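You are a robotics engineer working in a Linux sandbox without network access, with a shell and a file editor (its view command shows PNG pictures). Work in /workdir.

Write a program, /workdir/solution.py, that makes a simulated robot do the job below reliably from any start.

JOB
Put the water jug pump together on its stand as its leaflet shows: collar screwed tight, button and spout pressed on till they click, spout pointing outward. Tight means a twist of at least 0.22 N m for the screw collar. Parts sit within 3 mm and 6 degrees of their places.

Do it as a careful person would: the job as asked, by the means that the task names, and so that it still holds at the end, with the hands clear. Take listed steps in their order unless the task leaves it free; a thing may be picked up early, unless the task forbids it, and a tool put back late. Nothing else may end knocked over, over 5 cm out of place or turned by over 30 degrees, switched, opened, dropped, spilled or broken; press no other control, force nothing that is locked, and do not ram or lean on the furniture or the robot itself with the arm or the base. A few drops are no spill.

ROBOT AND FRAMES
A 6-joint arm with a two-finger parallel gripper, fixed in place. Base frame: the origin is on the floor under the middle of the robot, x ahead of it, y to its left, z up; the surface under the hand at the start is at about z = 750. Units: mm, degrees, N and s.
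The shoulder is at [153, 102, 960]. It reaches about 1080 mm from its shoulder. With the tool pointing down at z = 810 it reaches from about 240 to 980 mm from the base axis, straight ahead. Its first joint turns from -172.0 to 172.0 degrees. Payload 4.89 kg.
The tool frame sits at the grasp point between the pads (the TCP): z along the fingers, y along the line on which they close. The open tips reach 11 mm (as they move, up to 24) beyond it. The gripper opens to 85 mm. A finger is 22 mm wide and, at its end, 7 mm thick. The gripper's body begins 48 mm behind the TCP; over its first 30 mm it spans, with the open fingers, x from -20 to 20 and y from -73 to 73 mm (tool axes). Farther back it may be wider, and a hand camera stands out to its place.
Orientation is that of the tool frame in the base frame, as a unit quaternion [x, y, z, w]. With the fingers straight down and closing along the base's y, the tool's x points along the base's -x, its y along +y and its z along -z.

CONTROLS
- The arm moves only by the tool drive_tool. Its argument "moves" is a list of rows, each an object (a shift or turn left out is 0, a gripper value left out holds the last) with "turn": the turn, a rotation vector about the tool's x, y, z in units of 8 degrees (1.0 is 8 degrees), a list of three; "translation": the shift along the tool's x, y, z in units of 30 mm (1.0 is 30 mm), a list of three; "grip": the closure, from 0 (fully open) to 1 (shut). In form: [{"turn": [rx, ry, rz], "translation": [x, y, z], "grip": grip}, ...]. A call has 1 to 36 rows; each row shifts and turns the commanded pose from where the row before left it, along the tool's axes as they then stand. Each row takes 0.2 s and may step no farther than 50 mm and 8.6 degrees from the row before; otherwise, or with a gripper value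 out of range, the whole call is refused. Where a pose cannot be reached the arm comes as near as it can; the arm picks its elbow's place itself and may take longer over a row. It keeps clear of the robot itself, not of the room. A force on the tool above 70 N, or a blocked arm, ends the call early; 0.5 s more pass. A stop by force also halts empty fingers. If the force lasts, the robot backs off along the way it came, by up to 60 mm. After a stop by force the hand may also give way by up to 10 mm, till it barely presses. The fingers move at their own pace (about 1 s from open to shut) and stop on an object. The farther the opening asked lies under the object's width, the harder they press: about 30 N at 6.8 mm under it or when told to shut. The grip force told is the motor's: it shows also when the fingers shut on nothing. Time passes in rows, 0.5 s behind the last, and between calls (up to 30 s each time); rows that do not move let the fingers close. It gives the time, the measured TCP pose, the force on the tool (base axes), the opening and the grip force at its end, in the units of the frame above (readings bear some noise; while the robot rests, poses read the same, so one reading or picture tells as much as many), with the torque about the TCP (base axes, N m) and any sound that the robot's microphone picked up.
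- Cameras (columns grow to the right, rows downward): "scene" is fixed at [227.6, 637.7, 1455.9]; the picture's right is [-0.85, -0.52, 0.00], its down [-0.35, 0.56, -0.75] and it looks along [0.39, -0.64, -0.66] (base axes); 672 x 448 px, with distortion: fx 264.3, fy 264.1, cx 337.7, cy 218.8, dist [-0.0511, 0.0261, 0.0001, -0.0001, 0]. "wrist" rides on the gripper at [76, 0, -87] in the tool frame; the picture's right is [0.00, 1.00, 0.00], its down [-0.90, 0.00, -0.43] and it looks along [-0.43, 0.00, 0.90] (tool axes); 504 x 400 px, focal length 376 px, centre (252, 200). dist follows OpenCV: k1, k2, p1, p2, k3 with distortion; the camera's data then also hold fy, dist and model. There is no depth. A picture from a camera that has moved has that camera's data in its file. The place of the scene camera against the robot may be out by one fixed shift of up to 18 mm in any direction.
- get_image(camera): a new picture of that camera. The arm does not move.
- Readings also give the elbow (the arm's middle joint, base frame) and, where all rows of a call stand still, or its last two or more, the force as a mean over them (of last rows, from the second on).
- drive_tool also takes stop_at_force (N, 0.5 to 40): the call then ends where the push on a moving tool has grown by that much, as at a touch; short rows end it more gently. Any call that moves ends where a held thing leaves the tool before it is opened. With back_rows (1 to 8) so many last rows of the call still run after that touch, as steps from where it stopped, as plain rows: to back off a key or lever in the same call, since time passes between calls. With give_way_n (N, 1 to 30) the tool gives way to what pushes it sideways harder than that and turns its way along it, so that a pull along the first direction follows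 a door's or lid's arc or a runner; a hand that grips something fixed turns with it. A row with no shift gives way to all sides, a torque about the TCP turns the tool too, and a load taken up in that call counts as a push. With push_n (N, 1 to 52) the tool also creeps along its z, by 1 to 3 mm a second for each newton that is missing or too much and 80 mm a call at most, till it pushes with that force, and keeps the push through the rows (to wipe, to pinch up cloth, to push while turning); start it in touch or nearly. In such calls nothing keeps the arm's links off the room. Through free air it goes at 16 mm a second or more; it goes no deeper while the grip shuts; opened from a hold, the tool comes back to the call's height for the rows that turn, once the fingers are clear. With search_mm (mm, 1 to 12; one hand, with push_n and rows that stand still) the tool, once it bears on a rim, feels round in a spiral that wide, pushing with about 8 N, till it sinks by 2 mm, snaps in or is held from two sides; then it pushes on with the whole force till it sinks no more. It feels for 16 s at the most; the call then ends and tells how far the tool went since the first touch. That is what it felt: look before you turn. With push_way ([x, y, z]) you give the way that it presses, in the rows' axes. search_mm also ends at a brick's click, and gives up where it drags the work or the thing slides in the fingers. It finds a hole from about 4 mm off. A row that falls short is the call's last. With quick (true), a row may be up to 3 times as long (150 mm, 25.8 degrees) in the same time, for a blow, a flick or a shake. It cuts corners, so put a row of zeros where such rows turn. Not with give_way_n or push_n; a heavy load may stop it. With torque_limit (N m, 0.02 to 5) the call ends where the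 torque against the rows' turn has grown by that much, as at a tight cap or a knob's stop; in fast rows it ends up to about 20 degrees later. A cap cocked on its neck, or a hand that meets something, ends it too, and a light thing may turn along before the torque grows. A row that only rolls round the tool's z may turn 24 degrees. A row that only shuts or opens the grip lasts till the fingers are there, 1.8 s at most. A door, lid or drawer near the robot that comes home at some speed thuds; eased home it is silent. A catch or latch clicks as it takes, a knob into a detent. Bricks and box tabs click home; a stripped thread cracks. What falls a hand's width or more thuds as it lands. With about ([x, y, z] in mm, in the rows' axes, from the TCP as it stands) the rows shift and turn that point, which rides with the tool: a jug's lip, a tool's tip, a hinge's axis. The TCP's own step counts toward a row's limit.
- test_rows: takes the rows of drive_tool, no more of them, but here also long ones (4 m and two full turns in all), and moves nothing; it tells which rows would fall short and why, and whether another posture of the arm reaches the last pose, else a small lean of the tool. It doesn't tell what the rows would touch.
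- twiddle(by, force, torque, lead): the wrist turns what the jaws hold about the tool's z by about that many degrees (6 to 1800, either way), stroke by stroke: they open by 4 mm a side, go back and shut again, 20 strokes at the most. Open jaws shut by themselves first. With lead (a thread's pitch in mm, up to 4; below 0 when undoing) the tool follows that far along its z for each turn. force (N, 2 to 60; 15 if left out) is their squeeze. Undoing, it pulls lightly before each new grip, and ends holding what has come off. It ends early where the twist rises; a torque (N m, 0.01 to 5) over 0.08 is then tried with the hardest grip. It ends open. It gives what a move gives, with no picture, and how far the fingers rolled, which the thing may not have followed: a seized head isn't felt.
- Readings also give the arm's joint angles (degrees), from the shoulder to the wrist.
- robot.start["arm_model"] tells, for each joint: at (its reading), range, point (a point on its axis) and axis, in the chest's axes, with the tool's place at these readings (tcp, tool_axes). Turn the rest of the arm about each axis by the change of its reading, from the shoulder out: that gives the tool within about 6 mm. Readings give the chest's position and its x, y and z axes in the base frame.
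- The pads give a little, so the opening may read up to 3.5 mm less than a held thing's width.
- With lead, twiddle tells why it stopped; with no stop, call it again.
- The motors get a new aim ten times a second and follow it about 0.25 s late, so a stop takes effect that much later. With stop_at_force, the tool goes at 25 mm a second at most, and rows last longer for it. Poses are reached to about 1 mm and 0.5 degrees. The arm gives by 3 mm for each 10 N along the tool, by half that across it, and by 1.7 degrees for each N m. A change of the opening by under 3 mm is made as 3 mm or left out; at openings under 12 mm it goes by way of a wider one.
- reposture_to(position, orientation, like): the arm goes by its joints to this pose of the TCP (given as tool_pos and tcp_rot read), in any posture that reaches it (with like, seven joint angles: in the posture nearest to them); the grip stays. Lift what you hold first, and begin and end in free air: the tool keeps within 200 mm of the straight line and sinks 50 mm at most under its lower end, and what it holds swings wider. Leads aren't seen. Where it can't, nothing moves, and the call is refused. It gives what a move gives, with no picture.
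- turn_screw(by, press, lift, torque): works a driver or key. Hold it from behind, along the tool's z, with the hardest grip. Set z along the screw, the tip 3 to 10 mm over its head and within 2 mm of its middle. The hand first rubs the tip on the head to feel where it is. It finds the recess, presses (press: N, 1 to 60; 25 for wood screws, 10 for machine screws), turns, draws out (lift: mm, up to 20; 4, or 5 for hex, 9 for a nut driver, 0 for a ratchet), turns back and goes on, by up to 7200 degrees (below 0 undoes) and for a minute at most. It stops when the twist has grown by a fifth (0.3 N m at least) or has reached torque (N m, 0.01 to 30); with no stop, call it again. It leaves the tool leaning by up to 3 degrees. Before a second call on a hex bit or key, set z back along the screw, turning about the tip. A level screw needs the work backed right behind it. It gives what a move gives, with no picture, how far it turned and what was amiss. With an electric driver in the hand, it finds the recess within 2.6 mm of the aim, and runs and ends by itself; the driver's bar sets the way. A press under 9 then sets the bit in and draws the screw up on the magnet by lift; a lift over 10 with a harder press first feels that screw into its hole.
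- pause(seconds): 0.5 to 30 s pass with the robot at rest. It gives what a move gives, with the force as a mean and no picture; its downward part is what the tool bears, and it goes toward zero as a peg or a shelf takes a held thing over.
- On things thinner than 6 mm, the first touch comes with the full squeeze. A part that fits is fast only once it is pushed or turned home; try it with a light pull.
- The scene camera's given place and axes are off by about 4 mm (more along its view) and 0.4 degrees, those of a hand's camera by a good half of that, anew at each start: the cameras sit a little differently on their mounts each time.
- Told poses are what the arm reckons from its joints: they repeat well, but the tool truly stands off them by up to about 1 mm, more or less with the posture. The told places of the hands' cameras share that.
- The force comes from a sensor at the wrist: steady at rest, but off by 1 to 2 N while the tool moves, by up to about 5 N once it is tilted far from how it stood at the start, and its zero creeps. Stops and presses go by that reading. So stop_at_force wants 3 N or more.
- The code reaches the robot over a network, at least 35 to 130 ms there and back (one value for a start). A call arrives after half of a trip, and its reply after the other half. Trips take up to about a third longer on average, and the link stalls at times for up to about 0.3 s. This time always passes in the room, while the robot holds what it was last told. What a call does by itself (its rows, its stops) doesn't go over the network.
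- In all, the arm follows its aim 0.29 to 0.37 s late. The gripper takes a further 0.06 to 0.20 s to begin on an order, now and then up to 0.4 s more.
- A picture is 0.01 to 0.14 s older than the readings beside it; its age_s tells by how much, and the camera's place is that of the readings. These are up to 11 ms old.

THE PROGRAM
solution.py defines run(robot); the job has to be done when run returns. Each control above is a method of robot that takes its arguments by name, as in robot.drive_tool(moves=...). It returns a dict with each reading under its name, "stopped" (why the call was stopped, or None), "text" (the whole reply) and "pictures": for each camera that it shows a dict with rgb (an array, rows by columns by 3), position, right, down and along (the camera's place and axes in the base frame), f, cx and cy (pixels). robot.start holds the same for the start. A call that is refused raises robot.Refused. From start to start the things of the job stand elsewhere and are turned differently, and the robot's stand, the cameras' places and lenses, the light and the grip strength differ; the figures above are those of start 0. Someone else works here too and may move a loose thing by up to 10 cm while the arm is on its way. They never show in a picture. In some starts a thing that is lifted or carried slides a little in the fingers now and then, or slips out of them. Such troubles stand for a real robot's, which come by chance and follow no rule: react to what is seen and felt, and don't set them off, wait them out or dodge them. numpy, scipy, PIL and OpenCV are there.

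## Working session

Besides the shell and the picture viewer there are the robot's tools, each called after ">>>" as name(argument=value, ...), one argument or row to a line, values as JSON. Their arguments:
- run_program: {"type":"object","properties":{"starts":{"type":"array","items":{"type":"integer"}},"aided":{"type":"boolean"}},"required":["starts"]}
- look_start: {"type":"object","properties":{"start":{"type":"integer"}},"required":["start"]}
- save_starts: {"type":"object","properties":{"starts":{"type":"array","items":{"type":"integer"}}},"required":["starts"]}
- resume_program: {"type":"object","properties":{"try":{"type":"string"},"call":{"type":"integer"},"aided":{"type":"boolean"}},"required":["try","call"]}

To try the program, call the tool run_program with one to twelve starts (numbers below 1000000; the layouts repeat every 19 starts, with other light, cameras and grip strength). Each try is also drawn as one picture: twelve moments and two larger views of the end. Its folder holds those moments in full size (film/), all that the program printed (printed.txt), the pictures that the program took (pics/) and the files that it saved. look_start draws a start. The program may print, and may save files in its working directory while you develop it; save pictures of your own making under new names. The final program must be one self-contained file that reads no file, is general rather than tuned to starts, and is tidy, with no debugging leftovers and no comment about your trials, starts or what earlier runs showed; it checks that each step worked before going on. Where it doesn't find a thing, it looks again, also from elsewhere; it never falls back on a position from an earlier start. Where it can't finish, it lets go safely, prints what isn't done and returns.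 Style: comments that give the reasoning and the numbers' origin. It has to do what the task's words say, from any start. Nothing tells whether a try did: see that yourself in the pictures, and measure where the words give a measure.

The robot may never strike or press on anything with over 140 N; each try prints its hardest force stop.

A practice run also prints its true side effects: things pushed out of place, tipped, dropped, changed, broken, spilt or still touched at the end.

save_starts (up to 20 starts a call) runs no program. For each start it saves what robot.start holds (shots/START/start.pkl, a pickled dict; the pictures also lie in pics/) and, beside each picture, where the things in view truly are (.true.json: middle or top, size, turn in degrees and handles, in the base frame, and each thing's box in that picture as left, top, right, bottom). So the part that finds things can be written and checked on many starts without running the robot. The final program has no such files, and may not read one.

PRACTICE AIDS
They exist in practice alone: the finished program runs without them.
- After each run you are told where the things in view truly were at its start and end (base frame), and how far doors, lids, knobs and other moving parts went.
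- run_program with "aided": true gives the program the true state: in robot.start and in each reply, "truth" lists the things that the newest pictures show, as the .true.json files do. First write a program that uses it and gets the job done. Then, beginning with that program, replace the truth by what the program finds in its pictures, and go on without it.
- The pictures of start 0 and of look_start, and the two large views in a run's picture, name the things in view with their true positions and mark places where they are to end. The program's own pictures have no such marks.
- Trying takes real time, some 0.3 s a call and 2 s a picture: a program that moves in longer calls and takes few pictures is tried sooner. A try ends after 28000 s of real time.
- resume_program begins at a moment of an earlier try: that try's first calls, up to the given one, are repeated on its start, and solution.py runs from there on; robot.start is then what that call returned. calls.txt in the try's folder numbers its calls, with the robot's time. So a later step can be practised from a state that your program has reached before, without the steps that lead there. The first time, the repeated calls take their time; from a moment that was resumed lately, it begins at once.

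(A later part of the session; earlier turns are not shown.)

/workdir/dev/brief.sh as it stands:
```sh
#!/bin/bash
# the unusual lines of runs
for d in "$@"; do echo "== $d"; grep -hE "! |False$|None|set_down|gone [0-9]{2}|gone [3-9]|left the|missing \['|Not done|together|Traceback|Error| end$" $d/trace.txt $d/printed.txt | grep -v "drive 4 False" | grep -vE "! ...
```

>>> run_program(
  starts=[95,101,102,106,107,108,109,110,111,112,113,114],
  aided=true,
)

```text
start 95: the program ran to its end; ended at 735 s after 401 calls; force stops 0; side effects: none; picture: runs/036_start95/film.png
truly, at the start (base frame, mm): pump stand middle [641.0, -75.0, 790.0], turned -71.0 degrees; neck bung middle [615.0, 273.0, 762.0], turned 123.0 degrees; pump body middle [733.0, 245.0, 787.0], turned 148.0 degrees; riser tube middle [626.0, 349.0, 784.0], turned -124.0 degrees; valve ring middle [563.0, 118.0, 765.0], turned -31.0 degrees; pump spring middle [478.0, 191.0, 782.0], turned -27.0 degrees; pump bellows middle [587.0, -401.0, 790.0], turned 161.0 degrees; screw collar middle [745.0, -361.0, 766.0], turned -79.0 degrees; press button middle [468.0, -260.0, 759.0], turned -175.0 degrees; pump spout middle [688.0, -345.0, 808.0], turned -85.0 degrees; pump parts board middle [636.0, 159.0, 770.0], turned -90.0 degrees; pump leaflet middle [875.0, -61.0, 883.0], turned -92.0 degrees; spout board middle [630.0, -315.0, 764.0], turned -85.0 degrees
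truly, at the end (base frame, mm): pump stand middle [603.0, -95.0, 790.0], turned -75.0 degrees; pump body middle [605.0, -101.0, 821.0], turned -74.0 degrees; pump bellows middle [600.0, -81.0, 876.0], turned -168.0 degrees; screw collar middle [599.0, -81.0, 847.0], turned 82.0 degrees; press button middle [600.0, -81.0, 908.0], turned -143.0 degrees; pump spout middle [625.0, -175.0, 866.0], turned -75.0 degrees; pump parts board middle [636.0, 159.0, 770.0], turned -90.0 degrees
The pump is together.

start 101: the program ran to its end; ended at 951 s after 541 calls; force stops 0; side effects: none; picture: runs/036_start101/film.png
truly, at the start (base frame, mm): pump stand middle [742.0, 70.0, 790.0], turned -103.0 degrees; neck bung middle [747.0, 303.0, 766.0], turned -78.0 degrees; pump body middle [644.0, 314.0, 786.0], turned -73.0 degrees; riser tube middle [873.0, 476.0, 784.0], turned -48.0 degrees; valve ring middle [757.0, 219.0, 765.0], turned -38.0 degrees; pump spring middle [937.0, 366.0, 782.0], turned 39.0 degrees; pump bellows middle [815.0, -125.0, 790.0], turned -19.0 degrees; screw collar middle [681.0, -150.0, 768.0], turned -2.0 degrees; press button middle [545.0, -190.0, 759.0], turned 25.0 degrees; pump spout middle [772.0, -216.0, 808.0], turned -90.0 degrees; pump parts board middle [715.0, 315.0, 770.0], turned -90.0 degrees
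truly, at the end (base frame, mm): pump stand middle [742.0, 70.0, 790.0], turned -103.0 degrees; pump body middle [741.0, 65.0, 821.0], turned -103.0 degrees; pump bellows middle [746.0, 85.0, 876.0], turned -18.0 degrees; screw collar middle [746.0, 85.0, 847.0], turned -158.0 degrees; press button middle [746.0, 85.0, 908.0], turned 56.0 degrees; pump spout middle [723.0, -9.0, 866.0], turned -104.0 degrees; pump leaflet middle [974.0, 65.0, 883.0], turned -90.0 degrees; pump parts board middle [715.0, 315.0, 770.0], turned -90.0 degrees; spout board middle [713.0, -186.0, 764.0], turned -90.0 degrees
Trying again: the pump spout slipped out of the fingers
Trying again: the pump spout was hemmed in
Trying again: the pump spout was hemmed in
Trying again: the pump spout was hemmed in
Trying again: the pump spout was hemmed in
Trying again: the pump spout was hemmed in
The pump is together.

start 102: the program ran to its end; ended at 919 s after 508 calls; force stops 0; side effects: none; picture: runs/036_start102/film.png
truly, at the start (base frame, mm): pump stand middle [731.0, 333.0, 790.0], turned -37.0 degrees; neck bung middle [503.0, 253.0, 758.0], turned 140.0 degrees; pump body middle [401.0, 464.0, 783.0], turned -61.0 degrees; riser tube middle [493.0, 666.0, 784.0], turned 103.0 degrees; valve ring middle [414.0, 573.0, 757.0], turned 60.0 degrees; pump spring middle [548.0, 523.0, 790.0], turned -59.0 degrees; pump bellows middle [815.0, 75.0, 790.0], turned -155.0 degrees; screw collar middle [744.0, 116.0, 764.0], turned -55.0 degrees; press button middle [604.0, 236.0, 759.0], turned -146.0 degrees; pump spout middle [961.0, 149.0, 808.0], turned -40.0 degrees; pump parts board middle [549.0, 478.0, 770.0], turned -49.0 degrees
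truly, at the end (base frame, mm): pump stand middle [731.0, 333.0, 790.0], turned -37.0 degrees; pump body middle [736.0, 330.0, 821.0], turned -36.0 degrees; pump bellows middle [719.0, 342.0, 876.0], turned -125.0 degrees; screw collar middle [719.0, 342.0, 847.0], turned 137.0 degrees; press button middle [719.0, 342.0, 908.0], turned -124.0 degrees; pump spout middle [798.0, 285.0, 866.0], turned -36.0 degrees; pump leaflet middle [845.0, 503.0, 883.0], turned -45.0 degrees; pump parts board middle [549.0, 478.0, 770.0], turned -49.0 degrees
Trying again: the press button slipped out of the fingers
The pump is together.

start 106: the program ran to its end; ended at 916 s after 539 calls; force stops 0; side effects: none; picture: runs/036_start106/film.png
truly, at the start (base frame, mm): pump stand middle [646.0, -25.0, 790.0], turned -97.0 degrees; neck bung middle [631.0, 379.0, 758.0], turned 140.0 degrees; pump body middle [474.0, 29.0, 778.0], turned -145.0 degrees; riser tube middle [546.0, 207.0, 792.0], turned 146.0 degrees; valve ring middle [778.0, 268.0, 757.0], turned -103.0 degrees; pump spring middle [660.0, 216.0, 790.0], turned -165.0 degrees; pump bellows middle [631.0, -203.0, 790.0], turned 160.0 degrees; screw collar middle [524.0, -194.0, 765.0], turned -55.0 degrees; press button middle [545.0, -465.0, 759.0], turned -152.0 degrees; pump spout middle [696.0, -297.0, 808.0], turned -92.0 degrees; pump leaflet middle [878.0, -22.0, 883.0], turned -90.0 degrees; pump parts board middle [606.0, 205.0, 770.0], turned -89.0 degrees; spout board middle [642.0, -261.0, 764.0], turned -92.0 degrees
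truly, at the end (base frame, mm): pump stand middle [646.0, -25.0, 790.0], turned -97.0 degrees; pump body middle [645.0, -32.0, 821.0], turned -96.0 degrees; pump bellows middle [648.0, -10.0, 876.0], turned 174.0 degrees; screw collar middle [648.0, -11.0, 847.0], turned 89.0 degrees; press button middle [648.0, -10.0, 908.0], turned -107.0 degrees; pump spout middle [636.0, -107.0, 866.0], turned -97.0 degrees; pump leaflet middle [878.0, -22.0, 883.0], turned -90.0 degrees; pump parts board middle [606.0, 205.0, 770.0], turned -89.0 degrees
Trying again: the fingers did not close on the valve ring
Trying again: the pump spring is no longer where it was
The pump is together.

start 107: the program ran to its end; ended at 1086 s after 620 calls; force stops 0; side effects: none; picture: runs/036_start107/film.png
truly, at the start (base frame, mm): pump stand middle [625.0, -5.0, 790.0], turned -90.0 degrees; neck bung middle [626.0, 328.0, 763.0], turned 72.0 degrees; pump body middle [445.0, -102.0, 778.0], turned 133.0 degrees; riser tube middle [626.0, 400.0, 784.0], turned 10.0 degrees; valve ring middle [733.0, 40.0, 757.0], turned 3.0 degrees; pump spring middle [474.0, 49.0, 782.0], turned 61.0 degrees; pump bellows middle [612.0, -166.0, 790.0], turned 102.0 degrees; screw collar middle [448.0, -233.0, 760.0], turned -1.0 degrees; press button middle [531.0, -346.0, 767.0], turned 128.0 degrees; pump spout middle [679.0, -290.0, 808.0], turned -91.0 degrees; spout board middle [624.0, -255.0, 764.0], turned -91.0 degrees
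truly, at the end (base frame, mm): pump stand middle [625.0, -5.0, 790.0], turned -90.0 degrees; pump body middle [624.0, -9.0, 821.0], turned -91.0 degrees; pump bellows middle [625.0, 11.0, 876.0], turned 117.0 degrees; screw collar middle [625.0, 11.0, 847.0], turned -158.0 degrees; press button middle [625.0, 11.0, 908.0], turned 172.0 degrees; pump spout middle [624.0, -86.0, 866.0], turned -90.0 degrees; pump parts board middle [615.0, 215.0, 770.0], turned -90.0 degrees; pump leaflet middle [870.0, -9.0, 883.0], turned -88.0 degrees
Trying again: the pump body slipped out of the fingers
Trying again: the pump spout slipped out of the fingers
The pump is together.

start 108: the program ran to its end; ended at 919 s after 514 calls; force stops 0; side effects: none; picture: runs/036_start108/film.png
truly, at the start (base frame, mm): pump stand middle [613.0, 83.0, 790.0], turned -84.0 degrees; neck bung middle [499.0, 400.0, 764.0], turned 93.0 degrees; pump body middle [557.0, 257.0, 786.0], turned -6.0 degrees; riser tube middle [577.0, 493.0, 784.0], turned -96.0 degrees; valve ring middle [404.0, 232.0, 757.0], turned -40.0 degrees; pump spring middle [715.0, 496.0, 782.0], turned -104.0 degrees; pump bellows middle [632.0, -323.0, 782.0], turned 56.0 degrees; screw collar middle [585.0, -73.0, 768.0], turned -163.0 degrees; press button middle [479.0, -193.0, 759.0], turned -89.0 degrees; pump spout middle [670.0, -199.0, 808.0], turned -90.0 degrees; spout board middle [615.0, -165.0, 764.0], turned -90.0 degrees
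truly, at the end (base frame, mm): pump stand middle [671.0, 92.0, 790.0], turned -85.0 degrees; pump body middle [672.0, 86.0, 821.0], turned -84.0 degrees; pump bellows middle [670.0, 107.0, 876.0], turned 104.0 degrees; screw collar middle [670.0, 107.0, 847.0], turned 27.0 degrees; press button middle [670.0, 107.0, 908.0], turned -76.0 degrees; pump spout middle [680.0, 10.0, 866.0], turned -84.0 degrees; pump leaflet middle [866.0, 104.0, 883.0], turned -93.0 degrees; pump parts board middle [604.0, 307.0, 770.0], turned -91.0 degrees; spout board middle [615.0, -165.0, 764.0], turned -90.0 degrees
The pump is together.

start 109: the program ran to its end; ended at 726 s after 407 calls; force stops 0; side effects: none; picture: runs/036_start109/film.png
truly, at the start (base frame, mm): pump stand middle [652.0, 84.0, 790.0], turned -96.0 degrees; neck bung middle [683.0, 525.0, 758.0], turned 90.0 degrees; pump body middle [568.0, 265.0, 786.0], turned 96.0 degrees; riser tube middle [438.0, 277.0, 784.0], turned 75.0 degrees; valve ring middle [780.0, 328.0, 757.0], turned 76.0 degrees; pump spring middle [497.0, 161.0, 782.0], turned -57.0 degrees; pump bellows middle [531.0, -226.0, 790.0], turned -80.0 degrees; screw collar middle [419.0, -186.0, 760.0], turned 152.0 degrees; press button middle [458.0, -87.0, 759.0], turned -167.0 degrees; pump spout middle [670.0, -199.0, 808.0], turned -90.0 degrees; pump parts board middle [615.0, 315.0, 770.0], turned -90.0 degrees
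truly, at the end (base frame, mm): pump stand middle [652.0, 84.0, 790.0], turned -96.0 degrees; pump body middle [651.0, 77.0, 821.0], turned -98.0 degrees; pump bellows middle [655.0, 98.0, 876.0], turned -53.0 degrees; screw collar middle [654.0, 98.0, 847.0], turned 11.0 degrees; press button middle [655.0, 98.0, 908.0], turned -139.0 degrees; pump spout middle [641.0, 2.0, 866.0], turned -98.0 degrees; pump leaflet middle [876.0, 86.0, 883.0], turned -91.0 degrees; pump parts board middle [615.0, 315.0, 770.0], turned -90.0 degrees; spout board middle [614.0, -165.0, 764.0], turned -90.0 degrees
The pump is together.

start 110: the program ran to its end; ended at 796 s after 446 calls; force stops 0; side effects: none; picture: runs/036_start110/film.png
truly, at the start (base frame, mm): pump stand middle [702.0, 122.0, 790.0], turned -98.0 degrees; neck bung middle [811.0, 492.0, 758.0], turned 49.0 degrees; pump body middle [531.0, 311.0, 781.0], turned 145.0 degrees; riser tube middle [733.0, 563.0, 784.0], turned 142.0 degrees; valve ring middle [629.0, 540.0, 757.0], turned -17.0 degrees; pump spring middle [664.0, 404.0, 790.0], turned 47.0 degrees; pump bellows middle [617.0, -60.0, 790.0], turned 36.0 degrees; screw collar middle [842.0, -134.0, 760.0], turned -91.0 degrees; press button middle [621.0, -170.0, 767.0], turned 85.0 degrees; pump spout middle [698.0, -133.0, 808.0], turned -90.0 degrees; spout board middle [644.0, -99.0, 764.0], turned -90.0 degrees
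truly, at the end (base frame, mm): pump stand middle [643.0, 136.0, 790.0], turned -98.0 degrees; pump body middle [642.0, 130.0, 821.0], turned -100.0 degrees; pump bellows middle [646.0, 150.0, 876.0], turned 65.0 degrees; screw collar middle [646.0, 150.0, 847.0], turned 127.0 degrees; press button middle [646.0, 150.0, 908.0], turned 114.0 degrees; pump spout middle [630.0, 54.0, 866.0], turned -100.0 degrees; spout board middle [643.0, -99.0, 764.0], turned -90.0 degrees; pump parts board middle [665.0, 365.0, 770.0], turned -90.0 degrees; pump leaflet middle [923.0, 151.0, 883.0], turned -90.0 degrees
Trying again: the valve ring slipped out of the fingers
The pump is together.

start 111: the program ran to its end; ended at 768 s after 434 calls; force stops 0; side effects: none; picture: runs/036_start111/film.png
truly, at the start (base frame, mm): pump stand middle [629.0, -81.0, 790.0], turned -92.0 degrees; neck bung middle [461.0, 75.0, 758.0], turned 88.0 degrees; pump body middle [469.0, -49.0, 778.0], turned 23.0 degrees; riser tube middle [702.0, 49.0, 792.0], turned -141.0 degrees; valve ring middle [613.0, 333.0, 757.0], turned -54.0 degrees; pump spring middle [712.0, 227.0, 790.0], turned 136.0 degrees; pump bellows middle [672.0, -506.0, 782.0], turned -142.0 degrees; screw collar middle [491.0, -224.0, 764.0], turned -129.0 degrees; press button middle [693.0, -256.0, 767.0], turned 69.0 degrees; pump spout middle [670.0, -349.0, 808.0], turned -90.0 degrees; pump parts board middle [624.0, 141.0, 770.0], turned -86.0 degrees
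truly, at the end (base frame, mm): pump stand middle [629.0, -81.0, 790.0], turned -92.0 degrees; pump body middle [629.0, -88.0, 821.0], turned -93.0 degrees; pump bellows middle [629.0, -67.0, 876.0], turned -105.0 degrees; screw collar middle [630.0, -67.0, 847.0], turned 17.0 degrees; press button middle [629.0, -67.0, 908.0], turned 99.0 degrees; pump spout middle [625.0, -164.0, 866.0], turned -93.0 degrees; pump leaflet middle [848.0, -69.0, 883.0], turned -92.0 degrees; pump parts board middle [624.0, 141.0, 770.0], turned -86.0 degrees; spout board middle [615.0, -315.0, 764.0], turned -90.0 degrees
Trying again: the screw collar slipped out of the fingers
The pump is together.

start 112: the program ran to its end; ended at 729 s after 412 calls; force stops 0; side effects: none; picture: runs/036_start112/film.png
truly, at the start (base frame, mm): pump stand middle [725.0, -5.0, 790.0], turned -90.0 degrees; neck bung middle [757.0, 180.0, 766.0], turned 14.0 degrees; pump body middle [602.0, 318.0, 783.0], turned -139.0 degrees; riser tube middle [788.0, 291.0, 792.0], turned -143.0 degrees; valve ring middle [737.0, 343.0, 757.0], turned 35.0 degrees; pump spring middle [565.0, 151.0, 782.0], turned 68.0 degrees; pump bellows middle [676.0, -358.0, 790.0], turned 2.0 degrees; screw collar middle [665.0, -178.0, 765.0], turned -21.0 degrees; press button middle [555.0, -334.0, 759.0], turned 145.0 degrees; pump spout middle [783.0, -325.0, 808.0], turned -90.0 degrees; spout board middle [727.0, -291.0, 764.0], turned -90.0 degrees
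truly, at the end (base frame, mm): pump stand middle [725.0, -5.0, 790.0], turned -90.0 degrees; pump body middle [725.0, -11.0, 821.0], turned -90.0 degrees; pump bellows middle [726.0, 9.0, 876.0], turned 35.0 degrees; screw collar middle [725.0, 9.0, 847.0], turned -130.0 degrees; press button middle [726.0, 9.0, 908.0], turned -169.0 degrees; pump spout middle [725.0, -88.0, 866.0], turned -91.0 degrees; pump parts board middle [715.0, 215.0, 770.0], turned -90.0 degrees; pump leaflet middle [965.0, -22.0, 883.0], turned -91.0 degrees
The pump is together.

start 113: the program ran to its end; ended at 1004 s after 611 calls; force stops 0; side effects: none; picture: runs/036_start113/film.png
truly, at the start (base frame, mm): pump stand middle [606.0, 75.0, 790.0], turned -92.0 degrees; neck bung middle [741.0, 452.0, 758.0], turned 156.0 degrees; pump body middle [669.0, 328.0, 786.0], turned -5.0 degrees; riser tube middle [366.0, 260.0, 784.0], turned 101.0 degrees; valve ring middle [525.0, 223.0, 761.0], turned 98.0 degrees; pump spring middle [728.0, 147.0, 782.0], turned 75.0 degrees; pump bellows middle [757.0, -66.0, 782.0], turned 107.0 degrees; screw collar middle [607.0, -211.0, 768.0], turned -65.0 degrees; press button middle [468.0, -330.0, 759.0], turned 38.0 degrees; pump spout middle [670.0, -199.0, 808.0], turned -90.0 degrees; spout board middle [615.0, -165.0, 764.0], turned -90.0 degrees
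truly, at the end (base frame, mm): pump stand middle [606.0, 75.0, 790.0], turned -92.0 degrees; pump body middle [606.0, 68.0, 821.0], turned -92.0 degrees; pump bellows middle [608.0, 89.0, 876.0], turned 180.0 degrees; screw collar middle [607.0, 89.0, 847.0], turned 125.0 degrees; press button middle [608.0, 89.0, 908.0], turned 84.0 degrees; pump spout middle [603.0, -8.0, 866.0], turned -93.0 degrees; pump leaflet middle [867.0, 73.0, 883.0], turned -89.0 degrees; pump parts board middle [629.0, 309.0, 770.0], turned -87.0 degrees; spout board middle [615.0, -164.0, 764.0], turned -90.0 degrees
Trying again: no free way
Trying again: no free way
Trying again: no free way
The pump is together.

start 114: the program ran to its end; ended at 779 s after 430 calls; force stops 0; side effects: none; picture: runs/036_start114/film.png
truly, at the start (base frame, mm): pump stand middle [641.0, -75.0, 790.0], turned -71.0 degrees; neck bung middle [615.0, 273.0, 762.0], turned 123.0 degrees; pump body middle [733.0, 245.0, 787.0], turned 148.0 degrees; riser tube middle [626.0, 349.0, 784.0], turned -124.0 degrees; valve ring middle [563.0, 118.0, 765.0], turned -31.0 degrees; pump spring middle [478.0, 191.0, 782.0], turned -27.0 degrees; pump bellows middle [587.0, -401.0, 790.0], turned 161.0 degrees; screw collar middle [745.0, -361.0, 766.0], turned -79.0 degrees; press button middle [468.0, -260.0, 759.0], turned -175.0 degrees; pump spout middle [688.0, -345.0, 808.0], turned -85.0 degrees; pump parts board middle [636.0, 159.0, 770.0], turned -90.0 degrees; pump leaflet middle [875.0, -61.0, 883.0], turned -92.0 degrees
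truly, at the end (base frame, mm): pump stand middle [641.0, -75.0, 790.0], turned -71.0 degrees; pump body middle [643.0, -81.0, 821.0], turned -70.0 degrees; pump bellows middle [636.0, -61.0, 876.0], turned -168.0 degrees; screw collar middle [636.0, -62.0, 847.0], turned 68.0 degrees; press button middle [636.0, -61.0, 908.0], turned -143.0 degrees; pump spout middle [670.0, -153.0, 866.0], turned -69.0 degrees; pump parts board middle [636.0, 159.0, 770.0], turned -90.0 degrees; pump leaflet middle [875.0, -61.0, 883.0], turned -92.0 degrees
Trying again: the fingers did not close on the valve ring
The pump is together.
```

```bash
cd /workdir && echo 106; grep -A14 "> fit valve ring" runs/036_start106/trace.txt | cut -c1-190 | head -16; echo 114; grep -A14 "> fit valve ring" runs/036_start114/trace.txt | cut -c1-190 | head -16; echo 113; N=40 dev/brief.sh runs/036_start113 ; grep -B12 -m1 "no free way" runs/036_start113/trace.txt | cut -c1-190; echo 101;  sed -n '/> fit pump spout/,$p' runs/036_start101/trace.txt | grep -v "fit pump\|! take" | cut -c1-170 | head -60
```

```text
106
 128  40   62 > fit valve ring
 135  42   62   locate valve ring [778.  267.5 751.2] t1.0 y0 ERR [-0.1 -0.5  1.2] tilt 1/0
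 145  43   63   ! take valve ring Trouble('the fingers did not close on the valve ring')
 145  43   63 ! fit valve ring Trouble('the fingers did not close on the valve ring')
 145  43   63 > fit valve ring
 154  45   63   find valve ring 0.00 
 166  49   64   locate valve ring [749.  184.7 751. ] t1.1 y120 ERR [-0.1 -0.4  1. ] tilt 1/0
 174  50   64   take valve ring gap 21.7 force 20 slant 0 pose [ 4. -0. -0.  4.]
 176  51   65   in_fingers [-0.7  0.1  0.5] [-0.1 -0.5 -0. ] 0.69 ERR [0.3 0.4 0.4] tilt 0/0
 180  52   65   in_fingers [ 0.1  0.  -0.1] [-0.   0.4 -0. ] 0.76 ERR [ 0.5 -0.3  1.3] tilt 0/0
 182  53   65   in_fingers [ 0.  0. -0.] [ 0.  -0.1 -0. ] 0.76 ERR [ 0.3 -0.3  1.2] tilt 0/0
 184  53   65   insert valve ring True at [ 0.2 -0.1 94.8] t0.2 y-158
 192  55   66   inspect valve ring 1.3 [ 0.4 -1.  82.3] t0.0 y-158 ERR [0.  0.5 1.3] tilt 0/0
 192  55   66 fit valve ring True
 192  55   66 > fit pump spring
 197  57   67   find pump spring 0.43 [660.1 213.6 750.6] t0.0 y-46
114
 130  40   55 > fit valve ring
 137  42   55   locate valve ring [563.3 117.7 758. ] t0.8 y0 ERR [ 0.2 -0.3  0. ] tilt 1/0
 147  43   56   ! take valve ring Trouble('the fingers did not close on the valve ring')
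 147  43   56 ! fit valve ring Trouble('the fingers did not close on the valve ring')
 147  43   56 > fit valve ring
 156  45   56   find valve ring 0.00 
 168  49   57   locate valve ring [646.  103.5 758.1] t0.7 y-59 ERR [-0.  -0.5  0.1] tilt 1/0
 176  50   58   take valve ring gap 22.0 force 32 slant 0 pose [-3.  0.  0.  2.]
 178  51   58   in_fingers [-0.2 -0.  -0.2] [ 0.  -0.1  0. ] 0.74 ERR [ 0.2 -0.5  0.8] tilt 0/0
 182  52   58   in_fingers [ 0.2 -0.  -0.3] [-0. -0.  0.] 0.76 ERR [ 0.2 -0.1  0.2] tilt 0/0
 184  53   58   in_fingers [ 0.1 -0.  -0.2] [-0.  -0.1  0. ] 0.75 ERR [ 0.2 -0.   0.9] tilt 0/0
 186  53   58   insert valve ring True at [ 0.1  1.2 95.2] t0.3 y-4
 194  55   59   inspect valve ring 0.7 [ 0.1  1.1 81.7] t0.0 y-4 ERR [-0.5 -0.7  0.6] tilt 0/0
 194  55   59 fit valve ring True
 194  55   59 > fit pump spring
 201  57   60   locate pump spring [477.8 191.1 750.8] t0.4 y1 ERR [-0.3 -0.1  1.3] tilt 0/0
113
== runs/036_start113
 213  62   85   ! follow_stand  Trouble('the stand is not in sight')
 216  63   85   line_up pump bellows True False
 220  64   86   ! follow_stand  Trouble('the stand is not in sight')
 223  65   86   line_up pump bellows True False
 229  67   87   ! follow_stand  Trouble('the stand is not in sight')
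 232  68   87   line_up pump bellows False False
 236  69   88   ! follow_stand  Trouble('the stand is not in sight')
 239  70   88   line_up pump bellows True False
 243  71   88   ! follow_stand  Trouble('the stand is not in sight')
 246  72   88   line_up pump bellows True False
 252  74   89   ! follow_stand  Trouble('the stand is not in sight')
 255  75   89   line_up pump bellows False False
 259  76   90   ! follow_stand  Trouble('the stand is not in sight')
 262  77   90   line_up pump bellows True False
 263  77   91 ! fit pump bellows Trouble('no free way')
 269  80   92   ! follow_stand  Trouble('the stand is not in sight')
 272  81   92   line_up pump bellows False False
 276  82   93   ! follow_stand  Trouble('the stand is not in sight')
 279  83   93   line_up pump bellows True False
 283  84   93   ! follow_stand  Trouble('the stand is not in sight')
 286  85   93   line_up pump bellows True False
 292  87   94   ! follow_stand  Trouble('the stand is not in sight')
 295  88   94   line_up pump bellows False False
 299  89   95   ! follow_stand  Trouble('the stand is not in sight')
 302  90   95   line_up pump bellows True False
 306  91   95   ! follow_stand  Trouble('the stand is not in sight')
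 309  92   96   line_up pump bellows True False
 315  94   96   ! follow_stand  Trouble('the stand is not in sight')
 318  95   97   line_up pump bellows False False
 319  95   97 ! fit pump bellows Trouble('no free way')
 325  98   99   ! follow_stand  Trouble('the stand is not in sight')
 328  99   99   line_up pump bellows False False
 332 100   99   ! follow_stand  Trouble('the stand is not in sight')
 335 101   99   line_up pump bellows True False
 339 102  100   ! follow_stand  Trouble('the stand is not in sight')
 342 103  100   line_up pump bellows True False
 346 104  101   ! follow_stand  Trouble('the stand is not in sight')
 349 105  101   line_up pump bellows True False
 353 106  101   ! follow_stand  Trouble('the stand is not in sight')
 356 107  101   line_up pump bellows True False
 243  71   88   ! follow_stand  Trouble('the stand is not in sight')
 246  72   88   line_up pump bellows True False
 250  73   89   in_fingers [-0.1 -0.   0.1] [ 0.1 -0.2 -0.1] 0.61 ERR [-0.2 -2.4 -0.4] tilt 0/0
 250  73   89   follow_stand  gone 1.1
 252  74   89   in_fingers [-0.1 -0.1  0. ] [ 0.  -0.1  0.1] 0.60 ERR [-0.3 -2.3  0.6] tilt 0/0
 252  74   89   ! follow_stand  Trouble('the stand is not in sight')
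 255  75   89   line_up pump bellows False False
 259  76   90   in_fingers [ 0.1  0.1 -0. ] [-0.   0.1 -0. ] 0.62 ERR [-1.4 -1.6  0.1] tilt 0/0
 259  76   90   ! follow_stand  Trouble('the stand is not in sight')
 262  77   90   line_up pump bellows True False
 263  77   90   insert pump bellows False at [ 12.5 -66.3 277.8] t60.5 y131
 263  77   90   > set_down 
 263  77   91   ! set_down  Trouble('no free way')
101
 374  85   69   locate pump spout [ 772.2 -181.1  766.3] t1.8 y-90 ERR [0.2 0.5 0.2] tilt 2/2
 381  86   70   take pump spout gap 10.3 force 24 slant 0 pose [-25.  -1.   2.  65.]
 384  86   70   drive  False tcp [ 772.4 -181.3  846.8] F [0.0, -0.5, -0.4] T [0.07, 0.01, -0.01] gap 2.4/0.0 stopped in row 1: the held thing left the tool; the commande
 398  90   73   locate pump spout [ 787.2 -141.7  770. ] t95.5 y-59 ERR [0.  0.8 0.3] tilt 95/95
 398  90   73   > drag pump spout
 403  90   73     drive 4 False tcp [ 761.3 -160.   800.9] F [0.3, -0.9, 2.0] T [0.12, 0.01, 0.0] gap 0.0/30.2 stopped in row 14: the force on the tool changed by as much
 404  90   73     drive 3 True tcp [ 721.8 -149.8  789.3] F [0.1, -0.9, 0.7] T [0.13, 0.02, -0.02] gap 0.0/29.2  []
 405  90   73   drag pump spout 
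 414  92   75   locate pump spout [ 781.6 -137.   770.1] t94.9 y-48 ERR [1.  0.8 0.6] tilt 95/95
 414  92   75   > drag pump spout
 419  92   75     drive 4 False tcp [ 759.7 -159.7  800.9] F [0.0, -0.6, 1.6] T [0.08, 0.0, -0.01] gap 0.0/29.5 stopped in row 14: the force on the tool changed by as muc
 420  92   75     drive 3 True tcp [ 721.  -169.   792.1] F [-0.5, -1.8, 0.5] T [0.26, -0.08, -0.01] gap 0.0/29.6  []
 421  92   75   drag pump spout 
 430  94   76   locate pump spout [ 773.7 -139.6  769.7] t95.1 y-45 ERR [0.5 0.8 0.1] tilt 95/95
 430  94   76   > drag pump spout
 435  94   76     drive 4 False tcp [ 753.2 -163.   801. ] F [-0.6, -0.3, 0.5] T [0.03, -0.09, -0.01] gap 0.0/29.5 stopped in row 15: the force on the tool changed by as 
 436  94   76     drive 3 True tcp [ 718.3 -142.8  793.5] F [-0.4, -1.1, 0.5] T [0.17, -0.05, -0.01] gap 0.0/28.9  []
 437  94   76   drag pump spout 
 446  96   78   locate pump spout [ 772.8 -141.1  770. ] t94.8 y-48 ERR [1.1 0.7 0.5] tilt 95/95
 446  96   78   > drag pump spout
 451  96   78     drive 4 False tcp [ 751.  -163.7  801.2] F [0.2, -0.8, 0.9] T [0.11, 0.02, 0.01] gap 0.0/29.9 stopped in row 15: the force on the tool changed by as muc
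 452  96   78     drive 3 True tcp [ 710.9 -163.4  786.9] F [0.4, -0.3, 0.4] T [0.05, 0.06, -0.01] gap 0.0/29.9  []
 453  96   78   drag pump spout 
 462  98   79   locate pump spout [ 771.5 -142.2  770.6] t94.9 y-47 ERR [0.6 0.5 0.8] tilt 95/95
 462  98   79   > drag pump spout
 467  98   79     drive 4 False tcp [ 750.2 -165.3  800.9] F [-0.1, -0.8, 1.0] T [0.11, -0.04, 0.0] gap 0.0/27.6 stopped in row 15: the force on the tool changed by as mu
 468  98   79     drive 3 True tcp [ 710.1 -164.8  790.2] F [0.0, -0.3, 0.1] T [0.03, 0.01, 0.0] gap 0.0/27.9  []
 469  98   79   drag pump spout 
 478 100   81   locate pump spout [ 767.8 -144.5  770.2] t95.1 y-47 ERR [0.9 1.2 0.5] tilt 95/95
 486 101   81   take pump spout gap 10.3 force 23 slant 45 pose [-43.   5.  50.  97.]
 488 102   81   in_fingers [0. 0. 1.] [-0.   0.2  0. ] 0.31 ERR [ 3.4  1.9 -1.2] tilt 95/96
 492 103   82   in_fingers [-0.1  0.1 -0. ] [-0.2  0.1  0.1] 0.29 ERR [-2.9  1.6 -1.8] tilt 0/4
 492 103   82   follow_stand  gone 1.6
 494 104   82   in_fingers [-0.3  0.3 -0.6] [-0.9  0.2  0.6] 0.56 ERR [-2.8  1.9 -1.2] tilt 1/3
 494 104   82   follow_stand  gone 3.1
 494 104   82   line_up pump spout False False
 498 105   82   in_fingers [-0.2  0.  -0.3] [-0.3 -0.7  0.3] 0.59 ERR [-2.5  1.3 -0.2] tilt 1/3
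 498 105   82   follow_stand  gone 1.5
 500 106   82   in_fingers [-0.1 -0.1  0.1] [ 0.  -0.2  0.1] 0.72 ERR [-2.3  0.7 -0.2] tilt 0/2
 502 106   82   drive 4 False tcp [745.2   8.7 879. ] F [-0.7, -0.8, -1.5] T [0.23, 0.09, -0.01] gap 10.3/22.7 stopped in row 18: the force on the tool changed by as much
 502 106   82   insert pump spout True at [65.2  1.  73. ] t0.3 y-30
 511 108   83   follow_stand () gone 2.1
 511 108   84   inspect pump spout 1.1 [64.   0.4 73.6] t0.0 y-27 ERR [-0.4  1.  -0.5] tilt 0/0
 511 108   84   > correct_spout 
 515 110   85     locate pump spout [731.   23.8 823.2] t0.5 y-131 ERR [-0.4  1.  -0.6] tilt 0/0
 522 111   86     take pump spout gap 10.3 force 23 slant 0 pose [ -9.  -0.  -0. -58.]
 524 111   86     drive 12 True tcp [731.   22.8 880. ] F [-1.0, -4.6, 12.1] T [0.29, 0.13, 0.01] gap 10.3/22.7  []
 525 111   86     drive 18 True tcp [730.8  21.3 877.9] F [-2.9, -8.5, 16.1] T [0.07, 0.19, 0.02] gap 10.3/22.6  ['heard: snap']
 526 111   86     drive 1 True tcp [730.6  22.2 878.8] F [0.1, -4.6, 0.1] T [-0.23, 0.05, -0.06] gap 10.3/22.3  []
 535 113   87     inspect pump spout 0.2 [64.4 -0.2 72.7] t0.0 y-0 ERR [-0.5  0.7 -0.4] tilt 0/0
 539 115   88   inspect pump spout 0.6 [64.4 -0.4 73.1] t0.0 y-0 ERR [-0.9  0.4  0.1] tilt 0/0
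 541 115   88 end
```

```bash
cd /workdir && N=30 dev/brief.sh runs/036_start{102,106,107,108,110,111}; sed -n '/> fit pump spout/,$p' runs/035_start96/trace.txt | cut -c1-170 | head -50; grep -A8 "> fit pump spring" runs/035_start103/trace.txt | cut -c1-170
```

```text
== runs/036_start102
 337  80   63   drive  False tcp [604.9 237.  945.7] F [0.1, 0.2, -0.8] T [-0.02, 0.03, -0.01] gap 40.7/0.2 stopped in row 1: the held thing left the tool; the commande [
 338  80   63 ! fit press button Trouble('the press button slipped out of the fingers')
 412  98   69   in_fingers None
 419  98   71   set_down  
 419  98   71 fit pump spout False
 473 111   77 fit pump spout False
 502 118   82 fit pump spout False
 508 120   83 end
The pump is together.
== runs/036_start106
 145  43   63 ! fit valve ring Trouble('the fingers did not close on the valve ring')
 202  58   67 ! fit pump spring Trouble('the pump spring is no longer where it was')
 299  70   77   set_down  
 299  70   77 fit pump spring False
 539 114   92 end
The pump is together.
== runs/036_start107
  37  17   47 explore  stand [624.5  10.2 749.9] t0.0 y-90 mount [-1.1  2.9 -0.7] boards 2 missing ['pump spring']
 154  33   59     drive  False tcp [506.1 272.  921.3] F [-0.1, -0.6, -0.4] T [0.1, -0.01, 0.0] gap 42.8/0.0 stopped in row 12: the held thing left the tool; the command 
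 156  33   59 ! fit pump body Trouble('the pump body slipped out of the fingers')
 299  74   80   line_up pump spring True False
 504 110   91   drive  False tcp [635.  -77.9 987. ] F [-1.5, -0.4, -0.4] T [0.08, -0.22, 0.0] gap 2.9/0.1 stopped in row 11: the held thing left the tool; the command ['
 506 110   91 ! fit pump spout Trouble('the pump spout slipped out of the fingers')
 512 112   92   inspect pump spout None loose [65.2  0.8 74. ] t0.0 y-0ERR [-13.9  10.5  96.9] tilt 0/91
 512 112   92 fit pump spout False
 528 117   95   line_up pump spout True False
 532 118   95   in_fingers None
 540 118   96   set_down  
 540 118   96 fit pump spout False
 614 135  105 fit pump spout False
 620 137  106 end
The pump is together.
== runs/036_start108
 212  45   62   set_down  
 212  45   62 fit riser tube False
 514 105   82 end
The pump is together.
== runs/036_start110
  71  27   67   line_up neck bung False False
 172  51   81   drive  False tcp [668.1 287.3 893.3] F [0.7, 0.6, -0.3] T [-0.09, 0.1, 0.01] gap 14.4/0.1 stopped in row 13: the held thing left the tool; the command ['h
 174  51   81 ! fit valve ring Trouble('the valve ring slipped out of the fingers')
 446 105   99 end
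The pump is together.
== runs/036_start111
 252  70   59   drive  False tcp [ 502.  -214.9  908.8] F [-0.5, 0.6, 0.5] T [-0.11, -0.04, -0.03] gap 48.0/0.0 stopped in row 4: the held thing left the tool; the comman
 254  70   59 ! fit screw collar Trouble('the screw collar slipped out of the fingers')
 412  97   67   line_up pump spout False False
 434 101   69 end
The pump is together.
 396  91   67 > fit pump spout
 402  93   68   locate pump spout [ 714.7 -171.6  766.3] t2.1 y-92 ERR [1.2 0.8 0. ] tilt 2/2
 409  94   69   take pump spout gap 10.3 force 24 slant 0 pose [-27.  -1.   2.  65.]
 413  96   69   in_fingers [-0.   0.1 -1. ] [-0.1  0.9 -0.1] 0.84 ERR [0.9 0.1 0.1] tilt 1/0
 416  97   69   in_fingers [-0.   0.  -0.1] [ 0.   0.3 -0. ] 0.78 ERR [ 1.4  0.4 -0.2] tilt 1/1
 416  97   69   follow_stand  gone 1.4
 418  98   70   in_fingers [-12.8   0.4  42.8] [-0.3 28.8 -0.9] 0.31 ERR [ -0.3 -13.3 -42.2] tilt 29/1
 418  98   70   line_up pump spout False False
 422  99   70   in_fingers None
 422  99   70   insert pump spout False at [ 64.9   1.  181.9] t0.1 y75
 422  99   70   > set_down 
 427  99   72     drive 4 False tcp [428.1 166.4 807.7] F [-0.2, 0.6, 2.3] T [-0.11, -0.04, -0.01] gap 10.3/24.0 stopped in row 31: the force on the tool changed by as mu
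 429  99   72   set_down  
 429  99   72 fit pump spout False
 429  99   72 > fit pump spout
 438 101   73   locate pump spout [408.4 188.2 761. ] t94.6 y-48 ERR [ 0.3  0.1 -0.1] tilt 95/95
 446 102   73   take pump spout gap 10.3 force 26 slant 45 pose [ 21. -48. -16. -13.]
 448 103   73   in_fingers [-0.1 -0.1 -0.1] [ 0.3  0.1 -0.3] 0.61 ERR [ 0.1 -1.5 -0. ] tilt 95/95
 452 104   73   in_fingers [-0.2 -0.  -0.4] [ 0.2 -0.7 -0.2] 0.64 ERR [-1.8  0.1 -0.8] tilt 1/3
 452 104   73   follow_stand  gone 4.3
 452 104   73   line_up pump spout True False
 456 105   74   in_fingers [-0.2  0.   0.3] [ 0.1 -0.8 -0.1] 0.66 ERR [-1.2  0.  -0.9] tilt 1/2
 458 106   74   in_fingers [-0.   0.  -0.2] [ 0.1  0.1 -0.1] 0.67 ERR [-1.5 -0.  -0.7] tilt 1/2
 458 106   74   follow_stand  gone 5.0
 458 106   74   line_up pump spout False False
 462 107   74   in_fingers [-0.   0.1  0.2] [-0.1 -0.3  0. ] 0.68 ERR [-1.  -0.  -1.2] tilt 0/1
 462 107   74   follow_stand  gone 2.1
 464 108   75   in_fingers [-0.  -0.  -0.1] [ 0.2  0.4 -0.1] 0.69 ERR [-1.1 -0.2 -0.7] tilt 0/2
 464 108   75   follow_stand  gone 1.8
 466 108   75   drive 4 False tcp [607.9  -4.5 880.2] F [1.0, 1.0, 2.9] T [-0.08, 0.27, -0.14] gap 10.3/26.1 stopped in row 18: the force on the tool changed by as much  
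 466 108   75   insert pump spout True at [66.5  0.1 73.6] t0.1 y-0
 474 110   75   follow_stand () gone 1.5
 474 110   76   inspect pump spout 1.6 [65.3  0.5 74.1] t0.0 y3 ERR [1.  0.9 0. ] tilt 0/0
 474 110   76   > correct_spout 
 478 112   77     locate pump spout [627.3  -7.1 823.4] t0.9 y-96 ERR [ 0.7  0.7 -0.2] tilt 1/0
 485 113   78     take pump spout gap 10.3 force 21 slant 0 pose [-14.   0.  -1.  82.]
 487 113   78     drive 12 True tcp [628.3  -7.4 878.7] F [-1.9, -0.9, 10.5] T [0.03, -0.06, -0.01] gap 10.3/22.1  []
 488 113   78     drive 18 True tcp [628.3  -9.1 874.8] F [-3.8, -4.5, 16.8] T [-0.07, 0.05, -0.01] gap 10.3/21.9  []
 489 113   78     drive 24 True tcp [628.3  -9.4 874.4] F [-5.6, -6.0, 24.4] T [-0.11, 0.11, 0.02] gap 10.3/22.2  ['heard: snap']
 490 113   78     drive 1 True tcp [627.8  -7.4 876.6] F [-0.2, -0.3, 3.6] T [-0.18, -0.11, -0.04] gap 10.3/22.3  []
 498 115   79     inspect pump spout -0.3 [64.8  0.9 72.2] t0.0 y-0 ERR [ 0.6  0.6 -0.9] tilt 0/0
 498 115   79 fit pump spout False
 498 115   79 > fit pump spout
 502 117   80   inspect pump spout 0.2 [64.7  0.7 72.7] t0.0 y0 ERR [ 0.6  0.7 -0.3] tilt 0/0
 502 117   80 fit pump spout True
 504 117   80 end
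 167  50   59 > fit pump spring
 174  52   60   find pump spring 0.41 [514.5  32.1 748.3] t0.0 y46
 174  52   60   locate pump spring [514.8  32.1 747.5] t0.5 y4 ERR [ 0.5  0.1 -2.1] tilt 0/0
 182  53   60   take pump spring gap 29.5 force 30 slant 0 pose [-13.   0.  -0.  -2.]
 184  54   60   in_fingers None
 184  54   60   > set_down 
 188  54   61     drive 4 False tcp [446.7 371.7 802.2] F [-0.4, -0.5, 0.3] T [0.08, -0.08, 0.01] gap 29.5/29.6 stopped in row 18: the force on the tool changed by as muc
 190  54   61   set_down  
 190  54   61 fit pump spring False
 190  54   61 > fit pump spring
 199  56   62   locate pump spring [445.8 370.9 750.9] t0.1 y48 ERR [-0.3 -1.1  1.4] tilt 0/0
 207  57   63   take pump spring gap 29.5 force 29 slant 0 pose [29.  0. -0.  0.]
 209  58   63   in_fingers [-0.   0.2 -0.7] [ 0.2 -0.   0.2] 0.49 ERR [ 0.2 -1.5  1.9] tilt 0/0
 213  59   63   in_fingers [-0.   0.2 -0.4] [-0.2 -0.   0.9] 0.42 ERR [-1.3  0.1  2.4] tilt 0/0
 215  60   63   in_fingers [-0.   0.1 -0. ] [ 0.  -0.   0.6] 0.44 ERR [-0.9  0.1  1.9] tilt 0/0
 217  60   64   drive 4 False tcp [631.  -13.9 883. ] F [-0.6, -0.1, 0.7] T [0.02, -0.12, 0.01] gap 29.5/29.0 stopped in row 24: the force on the tool changed by as much 
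 217  60   64   insert pump spring True at [ 0.3 -0.8 80.2] t0.2 y103
 225  62   65   inspect pump spring 1.1 [ 0.9 -0.9 79.1] t0.0 y109 ERR [-1.2 -1.1  0.6] tilt 0/0
```

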